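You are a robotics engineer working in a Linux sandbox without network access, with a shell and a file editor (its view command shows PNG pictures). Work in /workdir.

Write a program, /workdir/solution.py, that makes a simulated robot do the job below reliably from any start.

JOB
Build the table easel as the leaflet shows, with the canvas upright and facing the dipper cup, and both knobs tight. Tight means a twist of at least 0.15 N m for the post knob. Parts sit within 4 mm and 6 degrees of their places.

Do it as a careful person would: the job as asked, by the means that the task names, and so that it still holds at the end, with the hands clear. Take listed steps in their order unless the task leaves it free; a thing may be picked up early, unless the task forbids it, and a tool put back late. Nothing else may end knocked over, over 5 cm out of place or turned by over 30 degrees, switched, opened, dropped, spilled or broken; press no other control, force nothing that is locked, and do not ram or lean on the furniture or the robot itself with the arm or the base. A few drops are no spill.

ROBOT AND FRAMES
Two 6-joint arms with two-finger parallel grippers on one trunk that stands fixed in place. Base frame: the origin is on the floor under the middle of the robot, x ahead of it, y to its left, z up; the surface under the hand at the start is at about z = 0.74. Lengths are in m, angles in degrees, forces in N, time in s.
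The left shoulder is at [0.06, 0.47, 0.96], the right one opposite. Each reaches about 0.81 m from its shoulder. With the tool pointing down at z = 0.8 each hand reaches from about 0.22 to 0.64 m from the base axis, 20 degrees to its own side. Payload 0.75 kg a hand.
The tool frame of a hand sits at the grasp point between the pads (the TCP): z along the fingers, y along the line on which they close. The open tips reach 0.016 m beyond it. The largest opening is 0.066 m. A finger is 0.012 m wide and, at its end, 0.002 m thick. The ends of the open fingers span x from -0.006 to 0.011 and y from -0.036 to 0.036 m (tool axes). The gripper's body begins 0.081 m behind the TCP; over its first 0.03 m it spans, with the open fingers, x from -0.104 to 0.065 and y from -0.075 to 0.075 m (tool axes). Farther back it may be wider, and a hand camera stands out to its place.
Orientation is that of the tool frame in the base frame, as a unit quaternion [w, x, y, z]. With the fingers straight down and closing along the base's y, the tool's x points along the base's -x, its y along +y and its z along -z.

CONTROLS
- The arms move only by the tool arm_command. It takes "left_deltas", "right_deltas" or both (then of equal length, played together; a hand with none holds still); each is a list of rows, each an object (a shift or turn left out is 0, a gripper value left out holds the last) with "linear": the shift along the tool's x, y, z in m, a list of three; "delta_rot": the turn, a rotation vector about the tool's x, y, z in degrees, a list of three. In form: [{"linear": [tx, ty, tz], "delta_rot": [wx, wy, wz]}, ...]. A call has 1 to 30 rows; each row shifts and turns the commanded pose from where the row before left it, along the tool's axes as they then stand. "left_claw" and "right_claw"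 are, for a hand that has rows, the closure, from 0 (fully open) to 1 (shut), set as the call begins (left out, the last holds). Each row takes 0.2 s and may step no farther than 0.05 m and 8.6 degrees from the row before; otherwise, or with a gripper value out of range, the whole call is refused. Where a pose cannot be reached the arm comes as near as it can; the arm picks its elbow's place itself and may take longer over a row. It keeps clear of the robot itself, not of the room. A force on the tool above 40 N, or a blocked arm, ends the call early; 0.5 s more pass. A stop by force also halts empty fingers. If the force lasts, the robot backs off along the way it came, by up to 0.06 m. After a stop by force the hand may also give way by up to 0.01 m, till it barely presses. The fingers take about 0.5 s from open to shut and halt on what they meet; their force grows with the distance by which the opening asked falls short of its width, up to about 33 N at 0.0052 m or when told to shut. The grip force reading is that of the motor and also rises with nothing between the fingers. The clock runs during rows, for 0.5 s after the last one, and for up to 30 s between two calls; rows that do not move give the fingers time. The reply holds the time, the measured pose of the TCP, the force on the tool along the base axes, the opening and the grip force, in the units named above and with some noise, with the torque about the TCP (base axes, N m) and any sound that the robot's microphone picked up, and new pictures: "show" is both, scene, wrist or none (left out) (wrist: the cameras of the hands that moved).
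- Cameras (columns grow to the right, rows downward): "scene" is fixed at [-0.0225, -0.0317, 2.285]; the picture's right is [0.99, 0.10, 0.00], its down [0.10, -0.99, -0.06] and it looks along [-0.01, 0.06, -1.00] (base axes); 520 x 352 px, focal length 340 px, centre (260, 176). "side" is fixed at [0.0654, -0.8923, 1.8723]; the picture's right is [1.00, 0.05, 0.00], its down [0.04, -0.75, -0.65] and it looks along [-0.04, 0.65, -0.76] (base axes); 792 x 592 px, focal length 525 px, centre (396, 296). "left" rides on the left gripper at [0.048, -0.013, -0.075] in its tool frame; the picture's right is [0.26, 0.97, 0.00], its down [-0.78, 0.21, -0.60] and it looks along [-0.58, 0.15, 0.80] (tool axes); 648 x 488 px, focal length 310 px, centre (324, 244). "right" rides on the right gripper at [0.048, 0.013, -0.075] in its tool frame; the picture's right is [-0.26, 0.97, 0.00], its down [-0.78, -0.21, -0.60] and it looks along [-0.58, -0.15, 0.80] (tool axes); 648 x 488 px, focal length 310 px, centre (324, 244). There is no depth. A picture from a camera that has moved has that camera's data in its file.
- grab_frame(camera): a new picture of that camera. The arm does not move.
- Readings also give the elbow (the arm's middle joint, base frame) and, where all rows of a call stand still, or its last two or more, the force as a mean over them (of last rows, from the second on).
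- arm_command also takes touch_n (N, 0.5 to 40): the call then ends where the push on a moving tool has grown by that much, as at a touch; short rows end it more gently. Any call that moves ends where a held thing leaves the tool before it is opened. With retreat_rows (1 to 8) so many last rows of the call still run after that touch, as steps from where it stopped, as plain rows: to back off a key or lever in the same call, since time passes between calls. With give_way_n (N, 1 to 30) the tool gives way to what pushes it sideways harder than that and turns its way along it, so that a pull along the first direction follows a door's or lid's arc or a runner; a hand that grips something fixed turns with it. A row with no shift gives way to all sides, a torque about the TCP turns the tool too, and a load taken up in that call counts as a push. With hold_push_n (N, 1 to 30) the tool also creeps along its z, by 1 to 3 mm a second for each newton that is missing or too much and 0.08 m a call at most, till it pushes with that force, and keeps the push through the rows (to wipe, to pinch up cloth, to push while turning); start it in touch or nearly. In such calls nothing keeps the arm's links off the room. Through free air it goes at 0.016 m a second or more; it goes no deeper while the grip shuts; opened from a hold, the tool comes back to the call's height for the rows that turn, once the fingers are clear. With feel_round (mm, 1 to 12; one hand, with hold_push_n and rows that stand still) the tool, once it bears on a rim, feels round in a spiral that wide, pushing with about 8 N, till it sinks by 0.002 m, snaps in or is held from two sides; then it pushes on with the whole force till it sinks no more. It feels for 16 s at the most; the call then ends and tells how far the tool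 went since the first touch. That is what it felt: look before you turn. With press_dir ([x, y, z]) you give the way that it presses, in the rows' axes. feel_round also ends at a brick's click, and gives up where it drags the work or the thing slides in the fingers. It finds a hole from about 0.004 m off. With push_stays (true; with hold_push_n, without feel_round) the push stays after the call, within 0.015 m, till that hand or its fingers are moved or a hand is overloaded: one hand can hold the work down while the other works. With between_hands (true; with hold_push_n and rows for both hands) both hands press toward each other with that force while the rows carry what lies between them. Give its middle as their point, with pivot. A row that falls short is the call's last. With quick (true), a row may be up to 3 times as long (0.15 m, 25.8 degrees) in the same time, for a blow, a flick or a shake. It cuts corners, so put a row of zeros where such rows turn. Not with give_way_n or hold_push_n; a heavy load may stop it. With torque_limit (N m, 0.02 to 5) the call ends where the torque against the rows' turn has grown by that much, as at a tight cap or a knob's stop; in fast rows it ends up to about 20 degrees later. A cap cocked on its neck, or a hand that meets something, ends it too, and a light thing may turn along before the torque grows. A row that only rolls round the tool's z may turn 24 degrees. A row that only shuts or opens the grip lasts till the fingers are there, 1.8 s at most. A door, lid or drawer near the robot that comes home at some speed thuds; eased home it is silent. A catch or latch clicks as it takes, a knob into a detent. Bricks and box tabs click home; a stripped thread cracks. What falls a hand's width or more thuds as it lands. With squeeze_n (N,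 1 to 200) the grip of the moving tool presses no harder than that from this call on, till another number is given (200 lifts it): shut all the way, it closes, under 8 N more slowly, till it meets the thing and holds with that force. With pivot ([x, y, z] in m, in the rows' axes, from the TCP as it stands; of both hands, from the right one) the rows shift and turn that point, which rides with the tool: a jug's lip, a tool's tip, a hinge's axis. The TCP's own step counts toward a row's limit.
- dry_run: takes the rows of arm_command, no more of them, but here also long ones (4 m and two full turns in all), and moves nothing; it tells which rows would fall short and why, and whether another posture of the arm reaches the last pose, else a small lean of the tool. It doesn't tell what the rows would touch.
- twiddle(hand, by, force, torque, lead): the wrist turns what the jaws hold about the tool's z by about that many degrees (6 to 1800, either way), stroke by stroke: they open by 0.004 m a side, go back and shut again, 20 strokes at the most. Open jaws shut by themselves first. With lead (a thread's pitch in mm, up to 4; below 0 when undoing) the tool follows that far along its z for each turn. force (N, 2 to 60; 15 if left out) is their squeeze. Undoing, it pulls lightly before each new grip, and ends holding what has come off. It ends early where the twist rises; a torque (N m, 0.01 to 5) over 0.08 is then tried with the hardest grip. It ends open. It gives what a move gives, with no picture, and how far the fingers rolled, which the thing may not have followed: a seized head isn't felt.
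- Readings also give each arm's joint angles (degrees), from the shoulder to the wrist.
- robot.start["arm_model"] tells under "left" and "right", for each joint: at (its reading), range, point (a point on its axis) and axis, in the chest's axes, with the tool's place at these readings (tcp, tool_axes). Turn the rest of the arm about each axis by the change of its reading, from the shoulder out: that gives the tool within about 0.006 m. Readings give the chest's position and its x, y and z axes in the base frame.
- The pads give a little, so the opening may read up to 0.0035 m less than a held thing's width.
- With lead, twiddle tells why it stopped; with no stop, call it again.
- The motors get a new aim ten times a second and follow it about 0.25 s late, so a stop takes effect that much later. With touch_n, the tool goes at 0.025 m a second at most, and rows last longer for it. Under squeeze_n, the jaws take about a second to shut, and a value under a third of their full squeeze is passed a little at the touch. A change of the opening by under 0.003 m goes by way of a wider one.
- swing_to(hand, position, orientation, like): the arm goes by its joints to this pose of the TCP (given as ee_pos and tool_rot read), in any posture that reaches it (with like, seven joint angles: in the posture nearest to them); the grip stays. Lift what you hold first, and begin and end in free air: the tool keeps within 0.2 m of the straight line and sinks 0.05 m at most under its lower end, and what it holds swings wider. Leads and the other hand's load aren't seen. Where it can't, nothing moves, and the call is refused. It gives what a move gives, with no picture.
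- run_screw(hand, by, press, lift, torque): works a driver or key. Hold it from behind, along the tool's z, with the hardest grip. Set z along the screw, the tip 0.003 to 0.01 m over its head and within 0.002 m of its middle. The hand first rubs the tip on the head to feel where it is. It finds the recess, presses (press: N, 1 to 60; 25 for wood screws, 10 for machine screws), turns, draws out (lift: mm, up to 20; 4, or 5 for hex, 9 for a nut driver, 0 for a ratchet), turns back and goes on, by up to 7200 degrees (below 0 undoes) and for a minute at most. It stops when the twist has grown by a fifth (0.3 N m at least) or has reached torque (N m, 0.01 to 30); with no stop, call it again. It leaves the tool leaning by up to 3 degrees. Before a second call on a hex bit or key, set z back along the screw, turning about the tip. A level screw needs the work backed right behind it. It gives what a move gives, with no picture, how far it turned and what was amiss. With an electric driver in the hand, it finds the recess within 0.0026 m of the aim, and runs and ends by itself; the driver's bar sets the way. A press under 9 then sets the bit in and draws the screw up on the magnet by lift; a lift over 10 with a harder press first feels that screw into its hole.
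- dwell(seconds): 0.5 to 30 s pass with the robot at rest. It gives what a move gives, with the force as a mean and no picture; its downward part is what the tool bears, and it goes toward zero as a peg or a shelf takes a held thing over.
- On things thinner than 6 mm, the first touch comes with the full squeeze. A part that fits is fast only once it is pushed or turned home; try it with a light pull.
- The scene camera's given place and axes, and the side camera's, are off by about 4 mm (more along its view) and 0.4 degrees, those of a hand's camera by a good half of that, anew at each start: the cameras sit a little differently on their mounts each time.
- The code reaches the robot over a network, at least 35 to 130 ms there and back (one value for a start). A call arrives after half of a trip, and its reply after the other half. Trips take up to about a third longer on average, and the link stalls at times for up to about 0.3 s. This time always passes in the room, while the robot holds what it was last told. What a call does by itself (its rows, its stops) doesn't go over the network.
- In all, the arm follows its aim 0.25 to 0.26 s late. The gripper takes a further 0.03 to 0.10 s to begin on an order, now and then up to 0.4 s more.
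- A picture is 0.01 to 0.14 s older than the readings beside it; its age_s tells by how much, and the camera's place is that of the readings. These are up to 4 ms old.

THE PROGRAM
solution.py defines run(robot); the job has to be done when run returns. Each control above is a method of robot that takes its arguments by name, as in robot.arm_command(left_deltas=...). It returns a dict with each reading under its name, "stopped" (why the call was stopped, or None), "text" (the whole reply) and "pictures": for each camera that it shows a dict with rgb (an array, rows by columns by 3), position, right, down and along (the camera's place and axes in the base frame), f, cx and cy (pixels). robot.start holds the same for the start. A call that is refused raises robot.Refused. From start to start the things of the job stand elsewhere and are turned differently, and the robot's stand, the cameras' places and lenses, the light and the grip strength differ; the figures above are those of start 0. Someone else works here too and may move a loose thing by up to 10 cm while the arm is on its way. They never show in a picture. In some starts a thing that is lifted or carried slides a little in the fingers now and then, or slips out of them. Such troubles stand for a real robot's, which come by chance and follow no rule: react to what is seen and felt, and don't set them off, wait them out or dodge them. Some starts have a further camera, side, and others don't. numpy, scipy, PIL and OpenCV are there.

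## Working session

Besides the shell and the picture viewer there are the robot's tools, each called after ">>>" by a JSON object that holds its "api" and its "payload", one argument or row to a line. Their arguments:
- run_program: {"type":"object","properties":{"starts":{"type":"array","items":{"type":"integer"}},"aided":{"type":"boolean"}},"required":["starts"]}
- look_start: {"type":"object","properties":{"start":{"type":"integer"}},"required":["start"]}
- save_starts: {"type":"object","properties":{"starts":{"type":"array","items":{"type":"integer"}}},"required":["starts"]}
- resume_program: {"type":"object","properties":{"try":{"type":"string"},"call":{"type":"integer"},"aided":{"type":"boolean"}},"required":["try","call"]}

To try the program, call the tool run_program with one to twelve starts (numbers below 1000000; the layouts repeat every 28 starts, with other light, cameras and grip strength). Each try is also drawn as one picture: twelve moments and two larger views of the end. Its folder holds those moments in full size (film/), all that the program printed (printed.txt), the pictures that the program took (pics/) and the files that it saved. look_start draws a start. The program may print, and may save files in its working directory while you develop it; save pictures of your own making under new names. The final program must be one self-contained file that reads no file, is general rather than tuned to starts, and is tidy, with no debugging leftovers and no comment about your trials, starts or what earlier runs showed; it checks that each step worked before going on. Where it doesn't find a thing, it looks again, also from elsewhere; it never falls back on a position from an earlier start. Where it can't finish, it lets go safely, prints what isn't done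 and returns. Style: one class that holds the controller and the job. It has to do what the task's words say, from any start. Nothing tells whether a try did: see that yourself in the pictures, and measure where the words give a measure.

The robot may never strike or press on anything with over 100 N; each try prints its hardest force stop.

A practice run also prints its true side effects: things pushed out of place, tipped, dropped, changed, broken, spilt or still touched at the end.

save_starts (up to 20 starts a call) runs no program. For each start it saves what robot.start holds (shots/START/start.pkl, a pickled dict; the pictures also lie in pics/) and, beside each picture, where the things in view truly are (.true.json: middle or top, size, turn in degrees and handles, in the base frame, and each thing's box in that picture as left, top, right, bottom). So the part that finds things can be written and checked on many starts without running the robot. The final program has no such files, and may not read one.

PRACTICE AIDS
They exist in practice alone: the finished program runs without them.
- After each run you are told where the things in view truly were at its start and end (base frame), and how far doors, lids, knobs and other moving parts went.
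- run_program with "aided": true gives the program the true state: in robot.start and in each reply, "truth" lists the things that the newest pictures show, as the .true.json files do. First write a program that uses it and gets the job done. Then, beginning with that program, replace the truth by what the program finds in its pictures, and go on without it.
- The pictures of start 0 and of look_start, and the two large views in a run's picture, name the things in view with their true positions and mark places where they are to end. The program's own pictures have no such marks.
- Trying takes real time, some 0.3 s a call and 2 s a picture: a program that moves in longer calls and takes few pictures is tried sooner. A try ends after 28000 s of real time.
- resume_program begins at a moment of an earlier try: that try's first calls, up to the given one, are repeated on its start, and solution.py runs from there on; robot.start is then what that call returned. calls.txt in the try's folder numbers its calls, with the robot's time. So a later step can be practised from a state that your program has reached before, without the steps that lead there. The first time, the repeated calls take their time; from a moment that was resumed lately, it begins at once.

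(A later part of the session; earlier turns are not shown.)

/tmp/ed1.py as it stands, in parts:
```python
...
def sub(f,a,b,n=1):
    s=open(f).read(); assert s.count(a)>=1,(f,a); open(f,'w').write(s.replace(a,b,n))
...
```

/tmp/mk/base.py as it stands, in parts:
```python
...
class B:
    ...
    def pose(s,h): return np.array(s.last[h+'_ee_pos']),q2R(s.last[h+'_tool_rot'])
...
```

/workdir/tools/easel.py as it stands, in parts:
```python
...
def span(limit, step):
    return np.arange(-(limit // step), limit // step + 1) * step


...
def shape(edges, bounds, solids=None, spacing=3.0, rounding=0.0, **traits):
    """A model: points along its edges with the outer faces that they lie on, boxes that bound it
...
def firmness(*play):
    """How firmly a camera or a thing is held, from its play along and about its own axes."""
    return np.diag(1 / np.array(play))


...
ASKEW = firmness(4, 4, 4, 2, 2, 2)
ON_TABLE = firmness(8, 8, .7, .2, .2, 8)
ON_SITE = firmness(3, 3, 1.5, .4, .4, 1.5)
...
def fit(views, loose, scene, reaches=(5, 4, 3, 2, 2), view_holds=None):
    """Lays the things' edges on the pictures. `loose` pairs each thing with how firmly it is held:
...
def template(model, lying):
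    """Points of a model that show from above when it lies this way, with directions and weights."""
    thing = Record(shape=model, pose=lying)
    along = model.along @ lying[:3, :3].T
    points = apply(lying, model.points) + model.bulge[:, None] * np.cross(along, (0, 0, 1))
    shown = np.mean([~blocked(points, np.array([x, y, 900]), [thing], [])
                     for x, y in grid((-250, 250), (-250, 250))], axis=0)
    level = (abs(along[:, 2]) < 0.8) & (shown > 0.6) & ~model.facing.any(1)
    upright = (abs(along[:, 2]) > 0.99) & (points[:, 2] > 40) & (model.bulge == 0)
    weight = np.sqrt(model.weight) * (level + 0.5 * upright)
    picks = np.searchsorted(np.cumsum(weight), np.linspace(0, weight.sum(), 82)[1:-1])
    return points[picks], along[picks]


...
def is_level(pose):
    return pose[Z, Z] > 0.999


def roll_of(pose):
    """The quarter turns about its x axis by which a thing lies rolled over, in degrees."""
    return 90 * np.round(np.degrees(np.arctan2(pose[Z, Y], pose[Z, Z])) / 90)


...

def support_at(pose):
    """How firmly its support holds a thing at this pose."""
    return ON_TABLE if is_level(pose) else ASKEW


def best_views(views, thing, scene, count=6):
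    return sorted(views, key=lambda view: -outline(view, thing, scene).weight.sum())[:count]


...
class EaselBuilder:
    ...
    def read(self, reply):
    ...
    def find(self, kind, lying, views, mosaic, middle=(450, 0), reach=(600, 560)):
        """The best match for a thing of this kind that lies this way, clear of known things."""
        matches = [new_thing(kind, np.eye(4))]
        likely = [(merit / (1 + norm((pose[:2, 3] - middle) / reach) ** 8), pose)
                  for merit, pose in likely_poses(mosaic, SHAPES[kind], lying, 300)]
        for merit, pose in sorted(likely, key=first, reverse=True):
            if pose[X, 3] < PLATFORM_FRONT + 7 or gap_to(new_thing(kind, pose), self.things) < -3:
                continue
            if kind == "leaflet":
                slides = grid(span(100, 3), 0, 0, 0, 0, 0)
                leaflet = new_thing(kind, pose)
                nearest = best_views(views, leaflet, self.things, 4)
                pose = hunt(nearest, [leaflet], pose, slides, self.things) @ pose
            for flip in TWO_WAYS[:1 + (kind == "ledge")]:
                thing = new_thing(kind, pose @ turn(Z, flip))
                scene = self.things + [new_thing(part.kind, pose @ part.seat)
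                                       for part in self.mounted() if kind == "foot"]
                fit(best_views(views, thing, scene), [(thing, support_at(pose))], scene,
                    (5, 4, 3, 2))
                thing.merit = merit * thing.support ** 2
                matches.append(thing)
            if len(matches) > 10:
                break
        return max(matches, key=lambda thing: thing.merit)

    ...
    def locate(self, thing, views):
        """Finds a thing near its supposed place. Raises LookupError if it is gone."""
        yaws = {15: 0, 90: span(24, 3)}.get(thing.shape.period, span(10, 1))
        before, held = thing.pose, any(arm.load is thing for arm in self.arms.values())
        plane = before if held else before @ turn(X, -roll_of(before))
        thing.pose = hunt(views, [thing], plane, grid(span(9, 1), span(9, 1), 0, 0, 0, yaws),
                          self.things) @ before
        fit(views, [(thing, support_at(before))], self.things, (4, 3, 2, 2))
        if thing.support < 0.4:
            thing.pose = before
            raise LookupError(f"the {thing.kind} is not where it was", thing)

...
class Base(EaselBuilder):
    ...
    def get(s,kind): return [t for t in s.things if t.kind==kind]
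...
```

```bash
cd /workdir && cat src/g_handle.py; cat mk.py mkx.sh; cat vm vm2
```

```text
    # ------------------------------------------------------------ taking and leaving

    def reach(self, move):
        """Brings the hand to the thing as planned, after a look from close by."""
        arm, thing = move.arm, move.thing
        if not self.other(arm).load:
            self.swing(self.other(arm), PARKED)
        self.set_jaws(arm, move.opening)
        self.swing(arm, self.solve(arm, way_out(thing.pose @ move.grip, LIFT), move.bend))
        self.locate(thing, self.look(arm))
        goal = shift(0, 0, -move.sink) @ thing.pose @ move.grip
        self.glide(arm, way_out(goal, LIFT))
        self.glide(arm, shift(0, 0, 6) @ goal, 6)
        self.settle(arm, goal, tolerance=1)

    def take(self, move):
        arm, thing = move.arm, move.thing
        self.reach(move)
        arm.move, move.origin = move, thing.pose
        self.set_jaws(arm, 0)
        if not -3.5 < arm.opening + 1 - move.width < (3.5 if move.final else 9):
            self.release(move, LIFT)
            raise LookupError(f"the fingers missed the {thing.kind}", thing)
        arm.load, arm.hold = thing, inv(move.grip)

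    def release(self, move, rise):
        """Eases off if the hand presses, opens the fingers and takes the hand away."""
        arm, move.arm.load = move.arm, None
        if arm.push > TOUCH:
            self.glide(arm, self.tool(arm, (arm.joints + arm.target) / 2))
        self.set_jaws(arm, move.opening)
        self.glide(arm, way_out(self.tool(arm, arm.target), rise), 8)

    def lift(self, arm):
        self.glide(arm, shift(0, 0, LIFT) @ self.tool(arm, arm.target), 5)

    def put_down(self, move, spot):
        """Carries the thing to a spot and leaves it there as it stood when it was taken."""
        arm, thing, goal = move.arm, move.thing, spot @ inv(move.arm.hold)
        self.swing(arm, self.solve(arm, shift(0, 0, LIFT) @ goal))
        if thing.kind not in LOOSE:
            self.settle(arm, shift(0, 0, 22) @ goal, arm.hold[None, :3, 3])
        self.feel_down(arm, goal, (15, 9, 5, 2, 0))
        thing.pose = spot
        self.release(move, LIFT)
        self.locate(thing, self.look(arm))

    def relay(self, move):
        """Brings a part to another spot on the table."""
        if move.hooked:
            self.draw_out(move)
        else:
            self.take(move)
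            self.lift(move.arm)
            self.put_down(move, move.goal)

    def set_upright(self, part):
        give, take = self.plan_handover(part)
        self.take(give)
        self.lift(give.arm)
        self.swing(give.arm, self.solve(give.arm, give.goal @ give.grip))
        self.take(take)
        take.origin = take.goal
        self.release(give, LIFT)
        self.swing(give.arm, PARKED)
        self.put_down(take, take.goal)

    def draw_out(self, move):
        """Hooks a bar that cannot be gripped where it lies, draws it out and finds it again."""
        arm, pull = move.arm, move.goal @ inv(move.thing.pose)
        self.reach(move)
        self.feel_down(arm, self.tool(arm, arm.target), (-5, -7, -9, -11))
        self.glide(arm, pull @ self.tool(arm, arm.target), 3)
        self.release(move, LIFT)
        self.seek(move.thing)

    def drag(self, move):
        """Slides the foot along its path and looks where it has got to."""
        arm = move.arm
        self.take(move)
        tools = move.path @ move.grip
        for some in np.array_split(tools[1:], len(tools) // 6 + 1):
            self.follow(arm, np.vstack([self.line(arm, a, b, 8) for a, b in
                                        zip([self.tool(arm, arm.target), *some], some)]))
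        self.foot.pose = on_table(*self.foot.pose[:2, 3], heading(self.foot.pose))
        self.release(move, LIFT)
        self.view_foot(arm)

    def view_foot(self, arm):
        corners = apply(self.foot.pose, grid((-100, 100), (-70, 70), PLATE + 1))
        self.go_and_see(arm, corners, (280, 320), (55, 70, 85))
        views = self.look(arm)
        self.locate(self.foot, views)
        self.learn_from_easel(views)

    def see_load(self, arm, views):
        """Finds how the load lies between the pads, where it can slide and swing but not askew.
        Gives how firmly they hold it."""
        load, pad = arm.load, self.tool(arm) @ shift(*PAD)
        ideal = self.tool(arm) @ inv(arm.move.grip)
        slid = untwist(inv(pad) @ load.pose @ inv(ideal) @ pad) * (1, 0, 1, 0, 1, 0)
        load.pose = pad @ twist(slid) @ inv(pad) @ ideal
        firm = BETWEEN_PADS @ carried_over(inv(load.pose) @ pad)
        before = load.pose
        fit(views, [(load, firm)], self.things, (6, 4, 3, 2))
        if load.support < 0.8:
            unmoved = load.support + 0.08, load.pose
            load.pose, slides = before, grid(span(10, 1), 0, span(10, 1), 0, span(14, 1), 0)
            load.pose = hunt(views, [load], pad, slides, self.things) @ before
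            fit(views, [(load, firm)], self.things, (6, 4, 3, 2))
            _, load.pose = max(unmoved, (load.support, load.pose), key=first)
        return firm

    def mounted(self, *kinds):
        return [step.part for step in self.steps
                if step.part and (step.kind in kinds or not kinds)]

    def measure(self, watchers):
        """Finds how the load lies in the first watcher's hand and how the easel stands, as that
        hand sees them. False if the easel does not show where it should."""
        arm, views = watchers[0], self.look(*watchers)
        for count in range(1, len(views) + 1):
            easel_shows = self.fit_easel(views, (arm.load, self.see_load(arm, views[:count])))
        arm.hold = inv(self.tool(arm)) @ arm.load.pose
        return easel_shows

    def fit_easel(self, views, *others):
        """Finds the foot, the mounted parts and the other things, as the first camera sees them.
        False if the easel does not show where it should."""
        easel, sideways = [self.foot, *self.mounted()], grid(span(6, .5), span(6, .5), 0, 0, 0, 0)
        before = on_table(*self.foot.pose[:2, 3], heading(self.foot.pose))
        self.set_easel(before)
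        self.set_easel(hunt(views[:1], easel, views[0].pose, sideways, self.things) @ before)
        in_sight = easel + [thing for thing, _ in others]
        for view in views[1:]:
            view.pose = inv(hunt([view], in_sight, view.pose, sideways, self.things)) @ view.pose
        loose = [(self.foot, ON_SITE)] + [(part, MOUNTED) for part in easel[1:]]
        fit(views, loose + list(others), self.things, view_holds=[STEADY, ADRIFT][:len(views)])
        shows = np.average([p.support for p in easel], weights=[p.shown + 0.1 for p in easel]) > 0.4
        if not shows:
            self.set_easel(before)
        return shows

    def set_easel(self, pose):
        self.foot.pose = pose
        for part in self.mounted():
            part.pose = pose @ part.seat

    # ------------------------------------------------------------ mounting

    def guides(self, step):
        """The things that the part of this step fits into or onto."""
        if step.kind in ("post", "cup"):
            return [self.foot]
        if step.kind == "canvas":
            return self.mounted("ledge")
        return [post for post in self.mounted("post") if abs(step.seat - post.seat)[0, 3] < 99]

    def on_the_way(self, step, seat, height):
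        """The pose of the part at this height over its seat, in line with its guides."""
        pose = shift(0, 0, height) @ seat
        places, offsets = [], []
        for guide in self.guides(step):
            ideal = np.eye(4) if guide is self.foot else guide.seat
            spots = self.fitting_points(step, pose)
            if guide.kind == "post":
                spots = np.array([[*ideal[:2, 3], min(pose[2, 3], STUD_TOP)]])
            places.append(spots)
            offsets.append(apply(inv(self.foot.pose) @ guide.pose @ inv(ideal), spots) - spots)
        places, offsets = np.vstack(places), np.vstack(offsets)
        arms = places[:, 0] - places[:, 0].mean()
        yaw = np.degrees(arms @ offsets[:, 1] / (arms @ arms + 1))
        return self.foot.pose @ shift(*offsets.mean(0)) @ pose @ turn(Z, yaw)

    @staticmethod
    def fitting_points(step, pose):
        """Where the underside of the part meets its guides."""
        x, y = FITS.get(step.kind, (0, 0))
        return apply(pose @ shift(0, 10 * (step.kind == "ledge"), 0), grid((-x, x), (-y, y), 0))

    def height_over(self, step, seat, part):
        """How high the part's highest fitting point stands over its seat."""
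        return self.fitting_points(step, inv(self.foot.pose @ seat) @ part.pose)[:, Z].max()

    def mount(self, step, move):
        """Carries the part over its seat, lowers it home and sees that it stays there.
        False if it finds no way in and has been put back."""
        arm, part = move.arm, move.thing
        seat = step.seat @ turn(Z, 90 * np.round(heading(inv(self.foot.pose) @ move.goal) / 90))

        def tool_at(height):
            return self.on_the_way(step, seat, height) @ inv(arm.hold)

        if step.kind == "knob":
            seat = seat @ turn(Z, STROKE / 2 + SIDE[arm.hand] * self.solve(arm, tool_at(0))[5])
        for _ in range(2):
            self.swing(arm, self.solve(arm, tool_at(step.rise)))
            watchers = self.post_watchers(arm, step, seat, tool_at)
            if self.measure(watchers) and self.insert(step, seat, watchers, tool_at):
                break
            self.glide(arm, tool_at(step.rise))
            self.swing(arm, self.solve(arm, shift(0, 0, LIFT) @ move.origin @ move.grip))
            self.seek(self.foot)
        else:
            self.put_down(move, move.origin)
            return False
        if step.kind == "knob":
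            self.tighten(move, self.on_the_way(step, seat, 3) @ move.grip)
        self.release(move, step.rise)
        self.confirm(step, part, seat, watchers)
        return True

    def post_watchers(self, arm, step, seat, tool_at):
        """Brings the other hand's camera to where it sees the fit from another side, if it can.
        Gives the arms that watch."""
        helper = self.other(arm)
        stroke = self.solve(arm, np.array([tool_at(h) for h in np.linspace(0, step.rise, 5)]))
        if step.kind == "knob":
            stroke = np.vstack([stroke, stroke[1] - grid(0, 0, 0, 0, 0, range(0, 360, 20))])
        mouth = self.fitting_points(step, self.on_the_way(step, seat, step.entry))
        sight = unit(mouth.mean(0) - (tool_at(step.entry) @ CAMERA[arm.hand])[:3, 3])
        watching = self.go_and_see(helper, np.vstack([mouth + (0, 0, 2), mouth + (0, 0, 8)]),
                                   np.array([130, 170, 220, 280]) + norm(mouth[0] - mouth[-1]) / 2,
                                   (15, 25, 35, 45), sight, self.body(arm, stroke).reshape(-1, 4))
        return [arm, helper][:1 + watching]

    def insert(self, step, seat, watchers, tool_at):
        """Tries the measured place and others round it. False if the part is still in the hand
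        and not home; one that slips out here may well have fallen home."""
        arm, asides = watchers[0], sorted(1.2 * grid(span(1, 1), span(1, 1), 0), key=norm)
        with contextlib.suppress(LookupError):
            self.glide(arm, tool_at(step.rise))
            for aside in (shift(*aside) for aside in asides[:1] + asides):
                self.glide(arm, tool_at(step.entry + 7), 6)
                self.measure(watchers)
                points = self.fitting_points(step, arm.hold)
                self.settle(arm, aside @ tool_at(step.entry + 2), points)
                if self.lower(step, seat, watchers, lambda height: aside @ tool_at(height)):
                    return True
        return not arm.load

    def lower(self, step, seat, watchers, tool_at):
        """Lowers the part into its fit, and on as far as it slides. False if it stays caught at the
        mouth."""
        arm, inside = watchers[0], step.inside

        def sinks_to(height, pace, play):
            self.glide(arm, tool_at(height), pace)
            for radius in (2.5, 5):
                if step.kind != "knob" and self.height_over(step, seat, arm.load) > height + play:
                    self.rub(arm, tool_at(height), self.fitting_points(step, arm.hold), radius)
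            return self.height_over(step, seat, arm.load) <= height + play

        sinks_to(inside, 1.5, 3.8)
        self.measure(watchers)
        if self.height_over(step, seat, arm.load) > inside + 3.8:
            return False
        for height in np.linspace(inside, step.home, int((inside - step.home + 31) / 32) + 1)[1:]:
            if not sinks_to(height, 5, 7):
                break
        return True

    def confirm(self, step, part, seat, watchers):
        """Sees that the part is on its seat, if need be from a second place."""
        step.part, part.seat = part, seat
        for again in (False, True):
            if again:
                self.set_easel(self.foot.pose)
                self.park()
                watchers = watchers[:1]
                self.go_and_see(watchers[0], apply(part.pose, part.shape.points[::9]), (220, 260),
                                (30, 45, 60))
            views = self.look(*watchers)
            if self.fit_easel(views) and part.support > 0.45:
                return self.learn_from_easel(views)
        step.part = part.seat = None
        raise LookupError(f"the {part.kind} is not on its seat", part)

    # ------------------------------------------------------------ screwing

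    def tighten(self, move, goal):
        """Screws the knob down its stud, stroke by stroke, until it resists as a tight one does.
        A stroke that meets resistance long before the thread's end is taken back."""
        arm, total, greatest, firm_strokes = move.arm, 0, 0, 0
        centred = arm.load and norm((arm.hold - inv(move.grip))[:2, 3]) < 2.5
        arm.load = None
        for stroke in range(18):
            if stroke or not centred:
                self.regrip(move, goal)
            turned, greatest = self.wind(arm, brisk=total < FREE_THREAD - 1 and greatest < 0.15)
            if greatest > FIRM and total + turned < FREE_THREAD / 2:
                self.roll(arm, -turned, pace=12)
                continue
            total, firm_strokes = total + turned, firm_strokes + (greatest > FIRM)
            if greatest > TIGHT or firm_strokes > 1:
                print(f"A knob is tight: {greatest:.2f} N m after {total / 360:.1f} turns.")
                return
        raise RuntimeError("a knob does not become tight")

    def regrip(self, move, goal):
        """Opens, winds the wrist back above the knob and closes on it again."""
        arm = move.arm
        self.set_jaws(arm, 44)
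        self.glide(arm, shift(0, 0, 10) @ self.tool(arm, arm.target), 5)
        self.roll(arm, SIDE[arm.hand] * (self.solve(arm, goal) - arm.target)[5])
        self.settle(arm, goal, tolerance=1)
        self.set_jaws(arm, 0)
        if abs(arm.opening + 1 - SCREWING.width) > 3:
            self.release(move, LIFT)
            raise LookupError("the knob is not on its stud", move.thing)

    def wind(self, arm, brisk):
        """One stroke of the wrist: in one go while the thread runs free, else in steps that get
        shorter as the twist grows. Gives the angle turned and the greatest twist."""
        start = arm.target[5]
        greatest = felt = stalled = 0
        if brisk:
            self.roll(arm, STROKE, pace=12, torque_limit=0.1)
        while abs(arm.target[5] - start) < STROKE - 10 and greatest < TIGHT and stalled < 20:
            degrees = np.clip((TIGHT - felt) / 0.01, 3, 18)
            replies = [self.roll(arm, degrees, pace=10)]
            axis = self.tool(arm)[:3, Z]
            while len(replies) < (3 if -axis @ replies[0][arm.hand + "_wrist_torque"] > 0.1 else 1):
                replies.append(self.robot.dwell(seconds=0.5))
            felt = -axis @ np.mean([reply[arm.hand + "_wrist_torque"] for reply in replies], axis=0)
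            stalled = stalled + degrees if greatest > max(felt, 0.12) else 0
            greatest = max(greatest, felt)
        return abs(arm.target[5] - start), greatest
#!/usr/bin/env python3
"""mk.py [exp.py [run call]] -> solution.py ; without args: the final file"""
import sys,glob,base64,os
os.chdir('/workdir')
parts=sorted(glob.glob('src/*.py')); src=''.join(open(f).read() for f in parts)
open('tools/easel.py','w').write(src+open('tools/devlib.py').read())
if len(sys.argv)>1:
    st=''
    if len(sys.argv)>3: st=base64.b64encode(open(glob.glob('runs/%s*/ck_%s.pkl'%(sys.argv[2],sys.argv[3]))[0],'rb').read()).decode()
    src+=open('tools/devlib.py').read()+open(sys.argv[1]).read()+'\nSTATE=%r\n'%st
compile(src,'solution.py','exec'); open('solution.py','w').write(src)
#!/bin/bash
cd /workdir; f=$1; shift; cat exp/common.py exp/$f.py > /tmp/exp.py; ./mk.py /tmp/exp.py "$@"
#!/bin/bash
export OMP_NUM_THREADS=1 OPENBLAS_NUM_THREADS=1
echo "$@" | tr ' ' '\n' | timeout 560 xargs -P2 -n1 /workdir/py /workdir/tools/mock.py 2>&1 | sort -n
#!/bin/bash
# vm2 layout:seed ... ; mock with co-worker and slips
export OMP_NUM_THREADS=1 OPENBLAS_NUM_THREADS=1
echo "$@" | tr ' ' '\n' | xargs -P2 -n1 /workdir/py /workdir/tools/mock2.py 2>&1
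```

```bash
cd /workdir && for f in /tmp/y1.py /tmp/y2.py /tmp/y4.py /tmp/ed1.py; do echo "== $f"; cat $f; done; cat exp/common.py exp/full.py; cat tools/devlib.py; cat tools/off.py; cat lg st
```

```text
== /tmp/y1.py
from off import *
import sys
def hyp(c,V,xy,reach):
    mo=mosaics(V); out=[]
    for g in ways_to_lie('cup')[:int(sys.argv[1])]:
        for ly in g:
            t=c.find('cup',ly,V,mo,xy,reach); out.append('r%d %s %.0f m %.2f s %.2f/%.0f = %.0f'%(roll_of(ly),t.pose[:3,3].round(0),heading(t.pose),t.merit,t.support,t.shown,t.merit*t.shown))
    return out
for run in sys.argv[2:]:
    if ':' in run:
        run,ck,a,b=run.split(':'); c=load(run,ck); V=[ready(v) for v in views(run) if int(a)<v.n<=int(b)]; reach=800
    else:
        d=glob.glob('/workdir/runs/%s*'%run)[0]
        ck=min(int(f.split('_')[-1][:-4]) for f in glob.glob(d+'/ck_*.pkl')); reach=200
        c=load(run,ck); V=[v for v in views(run) if v.n<=ck]; V=[ready(v,c.arms[v.hand].tune) for v in V[-22:]]
    cup=c.get('cup')[0]; c.things=[t for t in c.things if t is not cup and t.kind!='obstacle']
    if reach==200: V=best_views(V,cup,c.things,4)
    print(run,' | '.join(hyp(c,V,cup.pose[:2,3],reach)),flush=True)
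== /tmp/y2.py
from off import *
run='049_start274'; c=load(run,814); V=[ready(v) for v in views(run) if 814<v.n<=850]
cup=c.get('cup')[0]; c.things=[t for t in c.things if t is not cup and t.kind!='obstacle']
ly=ways_to_lie('cup')[0][1]
for m,p in likely_poses(mosaics(V),SHAPES['cup'],ly,300):
    if norm(p[:2,3]-(485,408))<25 or m>.62: print('%.2f'%m,p[:3,3].round(0),'%.0f'%heading(p))
t=c.find('cup',ly,V,mosaics(V),(485,408),30); print(t.pose[:3,3],heading(t.pose),t.merit,t.support,t.shown)
tiles=[]
for v in V:
    px=project(v,apply(inv(v.pose),np.array([[485,408,759.]])))[0]
    print(v.n,v.file[-14:],px.round(0))
    if (px>10).all() and px[0]<640 and px[1]<480 and v.free[int(px[1]),int(px[0])]:
        M=np.array([[4,0,160-4*px[0]],[0,4,160-4*px[1]]]); im=cv2.warpAffine(v.image[...,::-1].copy(),M,(320,320),flags=cv2.INTER_CUBIC); raw=im.copy()
        for p in outline(v,t,c.things).pixels: cv2.circle(im,tuple(int(a) for a in M@[*p,1]),1,(0,0,255),-1)
        tiles.append(np.vstack([raw,im]))
cv2.imwrite('view/b.png',np.hstack(tiles))
== /tmp/y4.py
from off import *
import easel
run='049_start274'; c=load(run,814); V=[ready(v) for v in views(run) if 814<v.n<=850]
cup=c.get('cup')[0]; c.things=[t for t in c.things if t is not cup and t.kind!='obstacle']
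ly=ways_to_lie('cup')[0][1]
P,A=template(SHAPES['cup'],ly); U,n=np.unique(P.round(0),axis=0,return_counts=True); print(len(U),[(tuple(u.astype(int).tolist()),int(k)) for u,k in zip(U,n)])
for yaw in range(0,360,30):
    t=new_thing('cup',on_table(485,410,yaw)@ly); W=best_views(V,t,c.things)
    fit(W,[(t,support_at(t.pose))],c.things,(5,4,3,2)); print(yaw,apply(t.pose,t.shape.middle[None]).round(1),'%.0f %.2f %.0f'%(heading(t.pose),t.support,t.shown))
mo=mosaics(V)
def rank(name,l,**k):
    L=[(m,p) for m,p in likely_poses(mo,SHAPES['cup'],l,3000) if p[0,3]>175 and gap_to(new_thing('cup',p),c.things)>-3]
    i=[k for k,(m,p) in enumerate(L) if norm(apply(p,SHAPES['cup'].middle[None])[0,:2]-(485,410))<12][0]
    print(name,'rank',i,'in fence',sum(abs(p[1,3])<460 for m,p in L[:i]),'m %.2f top %.2f'%(L[i][0],L[0][0]),apply(L[i][1],SHAPES['cup'].middle[None]).round(0),'%.0f'%heading(L[i][1]))
rank('upright',np.eye(4)); rank('side',ly)
for nf,zs in ((9,(0,)),(4,(0,)),(2,(0,))):
  for lim in (45,63,81):
    a=np.radians(np.arange(-lim,lim+1,18)); 
    pts=[(19*np.sin(x),s*14,19+19*np.cos(x)) for x in a for s in (-1,1)]; al=[(1,0,0)]*len(pts)
    pts+=[(s*19,y,19) for s in (-1,1) for y in np.linspace(-11,11,nf)]; al+=[(0,1,0)]*2*nf
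    easel.template=lambda m,l:(np.array(pts),np.array(al,float)); rank('nf %d lim %d'%(nf,lim),ly)
== /tmp/ed1.py
import re
def sub(f,a,b,n=1):
    s=open(f).read(); assert s.count(a)>=1,(f,a); open(f,'w').write(s.replace(a,b,n))
def between(f,a,b,new):
    s=open(f).read(); i=s.index(a); j=s.index(b,i) if b else len(s); open(f,'w').write(s[:i]+new+s[j:])
import resource
class Com(Base):
    def err(s,arm,goal,pt=(0,0,0)):
        T=s.tool(arm); return np.r_[(apply(T,np.array([pt]))-apply(goal,np.array([pt])))[0],untwist(T@inv(goal))[3:]]
    def F(s,arm): return s.robot.last[arm.hand+'_ft_force']
    def look(s,*arms):
        s.looked=EaselBuilder.look(s,*arms); return s.looked
    def vs(s,t):
        T=[tpose(x) for x in s.robot.seen.values() if KIND.get(x['name'])==t.kind]
        if not T: return ''
        P=min(T,key=lambda P:norm(P[:3,3]-t.pose[:3,3])); p=t.shape.period
        return 'err %.0f/%.0f'%(norm((P-t.pose)[:3,3]),abs((heading(inv(P)@t.pose)+p/2)%p-p/2))
    def find(s,kind,lying,*a):
        t=EaselBuilder.find(s,kind,lying,*a); s.p('find',kind,t.pose[:3,3].round(0),'%.0f m %.2f s %.2f/%.0f'%(heading(t.pose),t.merit,t.support,t.shown),s.vs(t),'' if is_level(lying) else 'roll %.0f pitch %.0f'%(roll_of(lying),np.degrees(np.arcsin(t.pose[2,0])))); return t
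    def add(s,t,views):
        EaselBuilder.add(s,t,views)
        if t.kind=='holder': s.p('posts',['%.2f'%p.support for p in s.get('post')])
    def seek(s,lost):
        s.ck('seek '+lost.kind); s.p('  at',lost.pose[:3,3].round(0))
        try: EaselBuilder.seek(s,lost)
        finally: s.tr(lost.kind)
    def calibrate(s):
        r=EaselBuilder.calibrate(s); s.p('calib',len(r),'med %.1f max %.1f'%(np.median(r),r.max()),r[-2:].round(1)); return r
    def locate(s,t,views):
        T=t.pose
        try: EaselBuilder.locate(s,t,views)
        finally: s.p('  locate',t.kind,untwist(inv(T)@t.pose)[[0,1,2,5]].round(1),'sup %.2f/%.0f'%(t.support,t.shown),s.vs(t)); s.show(views,[t])
    def take(s,m):
        s.p('take',m.thing.kind,m.arm.hand,'cost %.0f tilt %.0f'%(m.cost,np.degrees(np.arcsin(-m.grip[2,0]))),m.thing.pose[:3,3].round(0),'final' if m.final else m.goal[:2,3]); EaselBuilder.take(s,m); s.p('  grip %.1f'%m.arm.opening,s.robot.last[m.arm.hand+'_grasp_force'],s.err(m.arm,m.thing.pose@m.grip).round(1))
    def fit_easel(s,views,*others):
        F=s.foot.pose; r=EaselBuilder.fit_easel(s,views,*others); others=[o[0] for o in others]; L=[s.foot,*s.mounted()]
        f=lambda T:' '.join('%.1f'%x for x in untwist(T))
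        s.p('  foot' if r else '  NOFOOT',f(inv(F)@s.foot.pose),'|',' '.join('%s %.2f/%.0f'%(x.kind,x.support,x.shown) for x in (L[:3]+L[3:][-1:]+others)),'' if others or len(L)<2 else 'SEAT '+f(inv(s.foot.pose@L[-1].seat)@L[-1].pose)); s.show(views,L+list(others)); return r
    def measure(s,watchers):
        arm=watchers[0]; H=arm.hold; r=EaselBuilder.measure(s,watchers); s.p('  hold',untwist(inv(H)@arm.hold).round(1),len(watchers)); return r
    def lower(s,step,seat,watchers,tool_at):
        s.said=None; r=EaselBuilder.lower(s,step,seat,watchers,tool_at); s.p('  LOWER',step.kind,r); return r
    def height_over(s,step,seat,part):
        h=EaselBuilder.height_over(s,step,seat,part); arm=[a for a in s.arms.values() if a.load is part][0]
        if s.said!=s.robot.n:
            o=s.fitting_points(step,part.pose)-s.fitting_points(step,s.on_the_way(step,seat,h)); s.said=s.robot.n
            s.p('  h %.1f'%h,o[::3][:1+(step.kind in('ledge','clamp','rail','canvas'))].ravel().round(1),s.F(arm))
        return h
    def rub(s,arm,goal,points,radius):
        s.p('  RUB',radius); EaselBuilder.rub(s,arm,goal,points,radius)
    def settle(s,arm,goal,points=((0,0,0),),tolerance=.7):
        n=s.robot.n; EaselBuilder.settle(s,arm,goal,points,tolerance); s.p('  settled in',s.robot.n-n,(apply(s.tool(arm),np.array(points))-apply(goal,np.array(points))).ravel().round(1))
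    def wind(s,arm,brisk):
        n=s.robot.n; r=EaselBuilder.wind(s,arm,brisk); s.p('  wind %.0f %.2f'%r,'%.1f'%arm.opening,s.robot.n-n,'tz %.2f'%(-s.tool(arm)[:3,2]@s.robot.last[arm.hand+'_wrist_torque'])); return r
    def follow(s,arm,path,**o):
        r=EaselBuilder.follow(s,arm,path,**o)
        if arm.load is s.foot and s.foot: s.p('  drag lag',s.err(arm,s.tool(arm,arm.target)).round(1),s.F(arm))
        return r
    def draw_out(s,m):
        s.p('HOOK',m.thing.kind,m.arm.hand,'cost %.0f'%m.cost,m.thing.pose[:2,3].round(0),m.goal[:2,3].round(0)); EaselBuilder.draw_out(s,m)
    def plan_handover(s,part):
        g,k=EaselBuilder.plan_handover(s,part); s.p('HANDOVER',g.arm.hand,'%.0f %.0f'%(g.cost,k.cost),untwist(g.goal).round(0),k.goal[:2,3]); return g,k
    def prepare(s):
        s.ck('prepare'); return EaselBuilder.prepare(s)
    def advance(s,step):
        s.ck('step %s rss %d'%(step.kind,resource.getrusage(0).ru_maxrss/1024)); return EaselBuilder.advance(s,step)
    def choose_site(s):
        s.ck('surveyed'); EaselBuilder.choose_site(s); s.p('site',s.site[:2,3],heading(s.site),'front',s.front)
    def withdraw(s):
        if __import__('sys').exc_info()[0] is None: s.ck('withdraw')
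        EaselBuilder.withdraw(s)
    def build(s):
        try:
            if not s.sightings: s.persist(s.survey,2,'calib')
            if s.site is None: s.choose_site()
            for step in s.steps:
                if not step.part: s.persist(functools.partial(s.advance,step),8,step.kind)
        except Exception: print('TB',traceback.format_exc()[:600],traceback.format_exc()[-600:]); raise
class Dev(Com):
    def main(s): s.run()

# ================= DEV =================
import pickle, io, time, os, base64, traceback
np.set_printoptions(suppress=True, linewidth=200, precision=2)
KIND={'leaflet':'leaflet','easel foot':'foot','easel post':'post','square collar':'collar','grooved ledge':'ledge','landscape canvas':'canvas','clamp bar':'clamp','head rail':'rail','dipper cup':'cup','post knob':'knob','canvas rest':'rest','post holder':'holder'}
class Proxy:
    def __init__(s,robot,n=0): s.r=robot; s.start=robot.start; s.Refused=robot.Refused; s.n=n; s.log=[]; s.truth=robot.start.get('truth'); s.t=robot.start['time']; s.ctl=None; s.seen={}; s.last=robot.start
    def __getattr__(s,name):
        def call(**k):
            try: d=getattr(s.r,name)(**k)
            except s.Refused as e: print('! REFUSED',s.n,name,e,k.get('like')); raise
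            s.n+=1; s.last=d
            if d.get('truth'):
                s.truth=d['truth']
                for t in s.truth: s.seen[t['name'],tuple(np.round(t['centre'],2))]=t
            s.t=d.get('time',s.t)
            if d.get('stopped'): print('   STOPPED',s.n,name,d['stopped'])
            s.log.append((s.n,name,k,{a:b for a,b in d.items() if a not in('pictures','truth')}))
            return d
        return call
class Pk(pickle.Pickler):
    def persistent_id(s,o):
        for k,v in SHAPES.items():
            if o is v: return k
class Un(pickle.Unpickler):
    def persistent_load(s,k): return SHAPES[k]
def dumps(o):
    f=io.BytesIO(); Pk(f).dump(o); return f.getvalue()
def loads(b): return Un(io.BytesIO(b)).load()
def tpose(t): return shift(*(np.array(t['centre'])*1000-[0,0,t['size'][2]*500]))@turn(Z,t['yaw'])
def draw(view,things,scene,z=1):
    im=cv2.resize(np.clip(view.image[...,::-1],0,255).astype(np.uint8),None,fx=z,fy=z,interpolation=cv2.INTER_CUBIC)
    for t in things:
        for p in (outline(view,t,scene).pixels+.5)*z-.5: cv2.circle(im,(int(p[0]*16),int(p[1]*16)),10+3*z,(0,0,255),-1,cv2.LINE_AA,4)
    return im
class Base(EaselBuilder):
    def __init__(s,robot,state=None):
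        s.moves=[]; s.meta=[]
        if state:
            n,d=loads(state); s.__dict__.update(d); s.robot=Proxy(robot,n)
            if 'left_ee_pos' in robot.start: s.read(robot.start)
        else: EaselBuilder.__init__(s,Proxy(robot))
    def p(s,*a): print('[%d %.0fs]'%(s.robot.n,s.robot.t),*a)
    def state(s): return {k:v for k,v in s.__dict__.items() if k not in('robot','moves','meta','looked')}
    def ck(s,tag=''):
        open('ck_%d.pkl'%s.robot.n,'wb').write(dumps((s.robot.n,s.state()))); s.p('CK',tag,'cpu %.0f'%time.process_time())
    def steer(s,arm,aims,**o):
        q0=arm.joints; a0=arm.aim; r=EaselBuilder.steer(s,arm,aims,**o); s.moves.append((s.robot.n,'steer',arm.hand,q0,a0,np.array(aims),arm.joints,arm.load and arm.load.kind)); return r
    def swing_leg(s,arm,joints):
        q0=arm.joints; a0=arm.aim
        r=EaselBuilder.swing_leg(s,arm,joints)
        s.moves.append((s.robot.n,'swing',arm.hand,q0,a0,arm.aim[None],arm.joints,arm.load and arm.load.kind)); return r
    def make_view(s,arm,picture):
        v=EaselBuilder.make_view(s,arm,picture); v.n=s.robot.n
        s.meta.append(dumps(dict(n=v.n,hand=v.hand,joints=v.joints,pose=v.pose,balls=v.balls,opening=arm.opening,tune=arm.tune,things=[(t.kind,t.pose) for t in s.things if hasattr(t,"kind")],truth=s.robot.last.get('truth'))))
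        return v
    def show(s,views,things,tag='',z=1):
        cv2.imwrite('dbg_%03d%s.jpg'%(views[0].n,tag),np.hstack([draw(v,things,s.things,z) for v in views]))
    def tr(s,*kinds):
        for t in s.robot.truth or []:
            if KIND.get(t['name']) in kinds: print('    truth',t['name'],t['centre'],t['yaw'],t['tilt'],t['foot_top_z'],{k:v for k,v in t.items() if k not in('name','centre','size','yaw','tilt','box','foot_top_z')} or '')
    def get(s,kind): return [t for t in s.things if t.kind==kind]
    def finish(s):
        pickle.dump((s.moves,s.meta,s.robot.log),open('trace.pkl','wb'))
def run(robot):
    import sys; out=sys.stdout; sys.stdout=open('log.txt','w')
    try: run2(robot)
    finally: sys.stdout.close(); sys.stdout=out; print(''.join(l[:110].rstrip()+'\n' for l in open('log.txt') if 'torque' not in l and 'twist' not in l and l.startswith(('Looking','Stopped','Not done','The easel','   STOPPED','Traceback','!'))))
def run2(robot):
    c=Dev(robot,base64.b64decode(STATE) if STATE else None); t=time.time()
    try: c.main()
    except Exception: traceback.print_exc(file=__import__('sys').stdout)
    finally: c.ck('end'); c.finish(); print('real %.0f s cpu %.0f'%(time.time()-t,time.process_time()))
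import sys,glob; sys.path.insert(0,'/workdir/tools')
from easel import *
KEEP=False
class NoRobot:
    start={'time':0}; Refused=Exception
def load(run,n,cls=Base): return cls(NoRobot(),open(glob.glob('/workdir/runs/%s*/ck_%s.pkl'%(run,n))[0],'rb').read())
def views(run,c=None):
    d=glob.glob('/workdir/runs/%s*'%run)[0]; out=[]
    F={h:sorted((f for f in glob.glob(d+'/pics/*_%s.png'%h)),key=lambda f:int(f.split('/')[-1].split('_')[0])) for h in HANDS}
    for b in pickle.load(open(d+'/trace.pkl','rb'))[1]:
        m=loads(b); v=Record(**m); out.append(v)
    for v in out[::-1]: v.file=F[v.hand].pop()
    return out
def ready(v,tune=None):
    tune=v.tune if tune is None else tune
    v.rgb=cv2.imread(v.file)[...,::-1]; v.image=cv2.GaussianBlur(np.ascontiguousarray(v.rgb),(0,0),.7); v.focal=309.7; v.centre=np.array([323.5,243.5]); v.maps=None; v.rgb=v.rgb if KEEP else None
    mount=tuned_mount(v.hand,tune); v.pose=tuned_tool(v.hand,tune,v.joints)@mount; v.free=finger_free(v,mount,v.opening); return v
#!/bin/bash
# lg RUN START [from-call] [to-call]
awk -v a=${3:-0} -v b=${4:-99999} '{ if (match($0,/^\[[0-9]+ [0-9]+s\]/)) {n=substr($1,2)+0; ok=1} else ok=($0 ~ /STOPPED|Looking|Stopped|Not done|built|truth |Error|Refused|^real/) ; if (ok && n>=a && n<=b) print substr($0,1,200)}' $(ls runs/$1_start$2/log.txt 2>/dev/null || echo runs/$1_start$2/printed.txt)
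#!/usr/bin/env python3
import cv2,numpy as np,glob,sys,os
d=glob.glob('/workdir/runs/%s*'%sys.argv[1])[0]
if len(sys.argv)==2: print(sorted(os.path.basename(f)[4:-4] for f in glob.glob(d+'/dbg_*'))); sys.exit()
ims=[cv2.imread(glob.glob(d+'/dbg_*%s.jpg'%n.zfill(3))[0]) for n in sys.argv[2:]]
T=[im[:,i:i+648] for im in ims for i in range(0,im.shape[1],648)]
if len(T)%2: T.append(0*T[0])
cv2.imwrite('/workdir/view/a.png',np.vstack([np.hstack(T[i:i+2]) for i in range(0,len(T),2)]))
```

```bash
cd /workdir && ls runs/049_start274* | head -80; ./lg 049 274 | tail -40; cat tools/mock2.py
```

```text
calls.txt
ck_113.pkl
ck_131.pkl
ck_158.pkl
ck_186.pkl
ck_209.pkl
ck_242.pkl
ck_281.pkl
ck_322.pkl
ck_360.pkl
ck_401.pkl
ck_437.pkl
ck_479.pkl
ck_519.pkl
ck_690.pkl
ck_798.pkl
ck_814.pkl
ck_850.pkl
ck_91.pkl
dbg_096.jpg
dbg_113.jpg
dbg_116.jpg
dbg_131.jpg
dbg_140.jpg
dbg_158.jpg
dbg_167.jpg
dbg_186.jpg
dbg_195.jpg
dbg_209.jpg
dbg_213.jpg
dbg_229.jpg
dbg_232.jpg
dbg_238.jpg
dbg_242.jpg
dbg_254.jpg
dbg_270.jpg
dbg_273.jpg
dbg_277.jpg
dbg_281.jpg
dbg_293.jpg
dbg_308.jpg
dbg_311.jpg
dbg_314.jpg
dbg_322.jpg
dbg_331.jpg
dbg_344.jpg
dbg_347.jpg
dbg_352.jpg
dbg_360.jpg
dbg_368.jpg
dbg_385.jpg
dbg_388.jpg
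dbg_394.jpg
dbg_401.jpg
dbg_410.jpg
dbg_423.jpg
dbg_426.jpg
dbg_434.jpg
dbg_437.jpg
dbg_444.jpg
dbg_466.jpg
dbg_469.jpg
dbg_475.jpg
dbg_479.jpg
dbg_490.jpg
dbg_507.jpg
dbg_510.jpg
dbg_515.jpg
dbg_519.jpg
dbg_528.jpg
dbg_540.jpg
dbg_543.jpg
dbg_547.jpg
dbg_690.jpg
dbg_698.jpg
dbg_711.jpg
dbg_714.jpg
dbg_718.jpg
dbg_798.jpg
dbg_807.jpg
[718 1168s]   foot 0.3 0.2 -0.3 -0.1 0.1 -0.0 | foot 0.50/52 post 0.64/4 post 0.63/6 knob 0.00/0 knob 0.80/49 
[718 1168s]   foot 0.1 -0.0 0.1 0.0 0.0 0.0 | foot 0.52/52 post 0.63/4 post 0.63/6 knob 0.00/0 knob 0.79/49 
[718 1168s]   hold [-0.  -0.  -0.5  0.1  2.6 -0. ] 2
[718 1168s]   h 5.8 [0.5 0.2 0. ] [0.5, 1.9, 4.5]
[718 1168s]   LOWER knob True
[719 1174s]   wind 300 0.00 24.3 1 tz 0.02
[725 1189s]   settled in 3 [-0.2 -0.2 -0.1]
[727 1197s]   wind 300 0.00 24.2 1 tz 0.06
[732 1208s]   settled in 2 [0.5 0.1 1. ]
[734 1216s]   wind 300 0.00 24.4 1 tz 0.06
[738 1225s]   settled in 1 [ 0.7  0.6 -0.2]
[740 1233s]   wind 300 0.00 24.2 1 tz -0.00
[744 1242s]   settled in 1 [0.2 0.3 0.6]
[746 1249s]   wind 300 0.00 24.4 1 tz 0.03
[753 1266s]   settled in 4 [0.2 0.7 0.9]
[755 1274s]   wind 300 0.00 24.4 1 tz 0.03
[760 1286s]   settled in 2 [-0.3  0.7  0.5]
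[778 1304s]   wind 302 0.07 24.5 17 tz 0.04
[782 1313s]   settled in 1 [-0.3  0.6  1. ]
[795 1327s]   wind 91 0.23 24.3 12 tz 0.17
[798 1331s]   foot -0.4 0.7 -1.0 -0.1 -0.1 0.0 | foot 0.79/66 post 0.20/1 post 0.00/0 knob 0.83/112 SEAT -0.0 -0.2 0.2 -0.1 0.1 -0.1
[798 1331s] calib 29 med 1.3 max 2.7 [1.2 1.9]
[798 1331s] CK step cup rss 271 cpu 53
[798 1331s] take cup left cost 14 tilt 30 [317. 302. 740.] final
[807 1342s]   locate cup [-0.2  0.4  0.8  0.5] sup 0.68/62 err 3/4
[810 1348s]   settled in 1 [-0.5 -0.4  0.2]
[811 1350s]   grip 37.2 24.0 [ 1.6 -0.5  0.  -0.2 -0.2  0.3]
Looking again: the cup slipped out of the fingers.
[814 1355s] CK seek cup cpu 54
[814 1355s]   at [ 387.  243. 1014.]
[827 1371s] find cup [485. 410. 740.] 17 m 0.06 s 0.43/82 err 7/3 
[850 1399s] find cup [584. 660. 740.] 0 m 0.09 s 0.51/36 err 274/1 
    truth dipper cup [0.485, 0.405, 0.759] 104.0 90 [0.732, 0.786] 
    raise RuntimeError(f"the {lost.kind} was not found again")
RuntimeError: the cup was not found again
Stopped: the cup was not found again.
[850 1399s] CK withdraw cpu 56
Not done: cup.
[850 1399s] CK end cpu 56
real 1880 s cpu 56
from mock import *
class M2(M):
    """mock with a co-worker, slips and landing errors"""
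    def __init__(s,k,seed):
        M.__init__(s,k); s.rng=np.random.default_rng(seed*100+k); s.random=np.random.default_rng(seed); s.takes=0; s.victims=set(s.rng.integers(0,18,2)); s.slip=s.rng.choice(['ledge','clamp','rail']); s.new=None
        common=shift(*s.rng.normal(0,4,2),0); T=np.load('/workdir/tools/tunes.npy')
        for a in s.arms.values(): a.tune=T[s.rng.integers(len(T))]
        for t in s.things:
            if t.kind!='obstacle': t.pose=common@t.pose
            if t.kind in LOOSE: t.pose=shift(*s.rng.normal(0,1,2),s.rng.normal(0,.7))@t.pose@turn(Z,s.rng.normal(0,1))
    def elsewhere(s,t,lo,hi,yaw):
        for _ in range(200):
            a=s.rng.uniform(0,6.28); r=s.rng.uniform(lo,hi); P=on_table(t.pose[0,3]+r*np.cos(a),t.pose[1,3]+r*np.sin(a),heading(t.pose)+s.rng.uniform(-yaw,yaw))
            if gap_to(t,without(s.things,t,s.table_ends)+[PLATFORM,obstacle((-400,s.front,-900,900,0,830))],P)>12 and abs(P[1,3])<450: return P
    def reach(s,move):
        t=move.thing; s.takes+=1
        if s.takes in s.victims and t.kind in LOOSE+('foot',) and not any(a.load for a in s.arms.values()):
            s.new=s.elsewhere(t,55,100,20)
        M.reach(s,move)
    def locate(s,t,v):
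        if s.new is not None: raise LookupError('moved',t)
    def lift(s,arm):
        M.lift(s,arm)
        if arm.load.kind==s.slip and s.rng.random()<.5:
            s.slip=None; t=arm.load; s.new=s.elsewhere(t,0,25,15)
            if s.new is not None: arm.load=None; raise LookupError('slipped',t)
    def view_foot(s,arm):
        s.foot.pose=shift(*s.rng.normal(0,3,2),0)@s.foot.pose@turn(Z,s.rng.normal(0,1.2)); M.view_foot(s,arm)
    def seek(s,t):
        if s.new is None: return M.seek(s,t)
        s.withdraw(); t.pose=s.new; s.new=None; s.notes.append('%s>%s'%(t.kind,t.pose[:2,3].round(0)))
        s.things=without(s.things,s.table_ends); s.things.append(s.fence()); s.table_ends=s.things[-1]
def mock2(k,seed):
    t=time.time(); c=M2(k,seed); out=sys.stdout; sys.stdout=io.StringIO()
    try: c.build(); c.withdraw(); r='ok'
    except Exception as e:
        r='FAIL %r %s %s'%(e,[s.kind for s in c.steps if not s.part][:1],[f.name for f in traceback.extract_tb(e.__traceback__)][2:])
        open('/tmp/fail_%d_%d.pkl'%(k,seed),'wb').write(dumps((0,{a:b for a,b in c.state().items()})))
    sys.stdout=out
    print(k,seed,r,c.robot.n,' '.join(dict.fromkeys(c.notes)),'cpu %.0f'%(time.time()-t),flush=True); return c
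if __name__=='__main__':
    for a in sys.argv[1:]: mock2(*map(int,a.split(':')))
```

```bash
cd /workdir && cat > /tmp/e1.py <<'EOF'
exec(open('/tmp/ed1.py').read())
sub('src/d_xsearch.py','''    level = (abs(along[:, 2]) < 0.8) & (shown > 0.6) & ~model.facing.any(1)
''','''    level = (abs(along[:, 2]) < 0.8) & ((shown > 0.6) | (model.bulge != 0)) & ~model.facing.any(1)
''')
sub('src/d_xsearch.py','''def support_at(pose):
    """How firmly its support holds a thing at this pose."""
    return ON_TABLE if is_level(pose) else ASKEW
''','''def support_of(thing):
    """How firmly its support holds a thing as it lies."""
    if is_level(thing.pose):
        return ON_TABLE
    return ROLLING if thing.kind == "cup" else ASKEW
''')
sub('src/d_vision.py','''ON_TABLE =''','''ROLLING = firmness(4, 4, 4, .5, 10, .5)
ON_TABLE =''')
sub('src/f_afind.py','''                fit(best_views(views, thing, scene), [(thing, support_at(pose))], scene,''','''                fit(best_views(views, thing, scene), [(thing, support_of(thing))], scene,''')
sub('src/f_afind.py','''support_at(before)''','''support_of(thing)''')
sub('src/f_afind.py','''        yaws = {15: 0, 90: span(24, 3)}.get(thing.shape.period, span(10, 1))
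        before, held = thing.pose, any(arm.load is thing for arm in self.arms.values())
''','''        before, held = thing.pose, any(arm.load is thing for arm in self.arms.values())
        period = 90 if thing.kind == "cup" and roll_of(before) % 180 else thing.shape.period
        yaws = {15: 0, 90: span(24, 3)}.get(period, span(10, 1))
''')
EOF
python3 /tmp/e1.py && grep -n "support_at" -r src tools/*.py exp | grep -v easel.py; ./mk.py; cp /tmp/solution_046.py solution.py; ./py /tmp/y2.py; ./py /tmp/y1.py 1 049_start274:814:814:827 049_start274:814:814:850
```

```text
0.54 [496. 393. 759.] -163
0.53 [478. 394. 759.] 83
[493.69 389.59 755.46] -168.42263673560143 0.13380130696479947 0.5059471023867478 108.1252917661636
821 s/885_left.png [497. 390.]
823 s/887_left.png [358. 348.]
825 s/889_left.png [521. 304.]
827 s/891_left.png [397. 280.]
831 s/895_left.png [366. 310.]
833 s/897_left.png [369. 214.]
835 s/899_left.png [329. 465.]
837 s/902_left.png [-36. 404.]
842 /907_right.png [692. 382.]
844 /909_right.png [956.  92.]
846 /911_right.png [ 206. -312.]
848 /913_right.png [ 614. -230.]
049_start274 r0 [485. 410. 740.] 17 m 0.07 s 0.36/98 = 7 | r90 [499. 417. 758.] -64 m 0.11 s 0.44/77 = 8 | r180 [486. 411. 768.] -32 m 0.07 s 0.34/53 = 4
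049_start274 r0 [583. 660. 740.] 12 m 0.07 s 0.48/39 = 3 | r90 [ 228. -366.  757.] -1 m 0.14 s 0.59/27 = 4 | r180 [487. 409. 766.] -32 m 0.09 s 0.40/147 = 13
```

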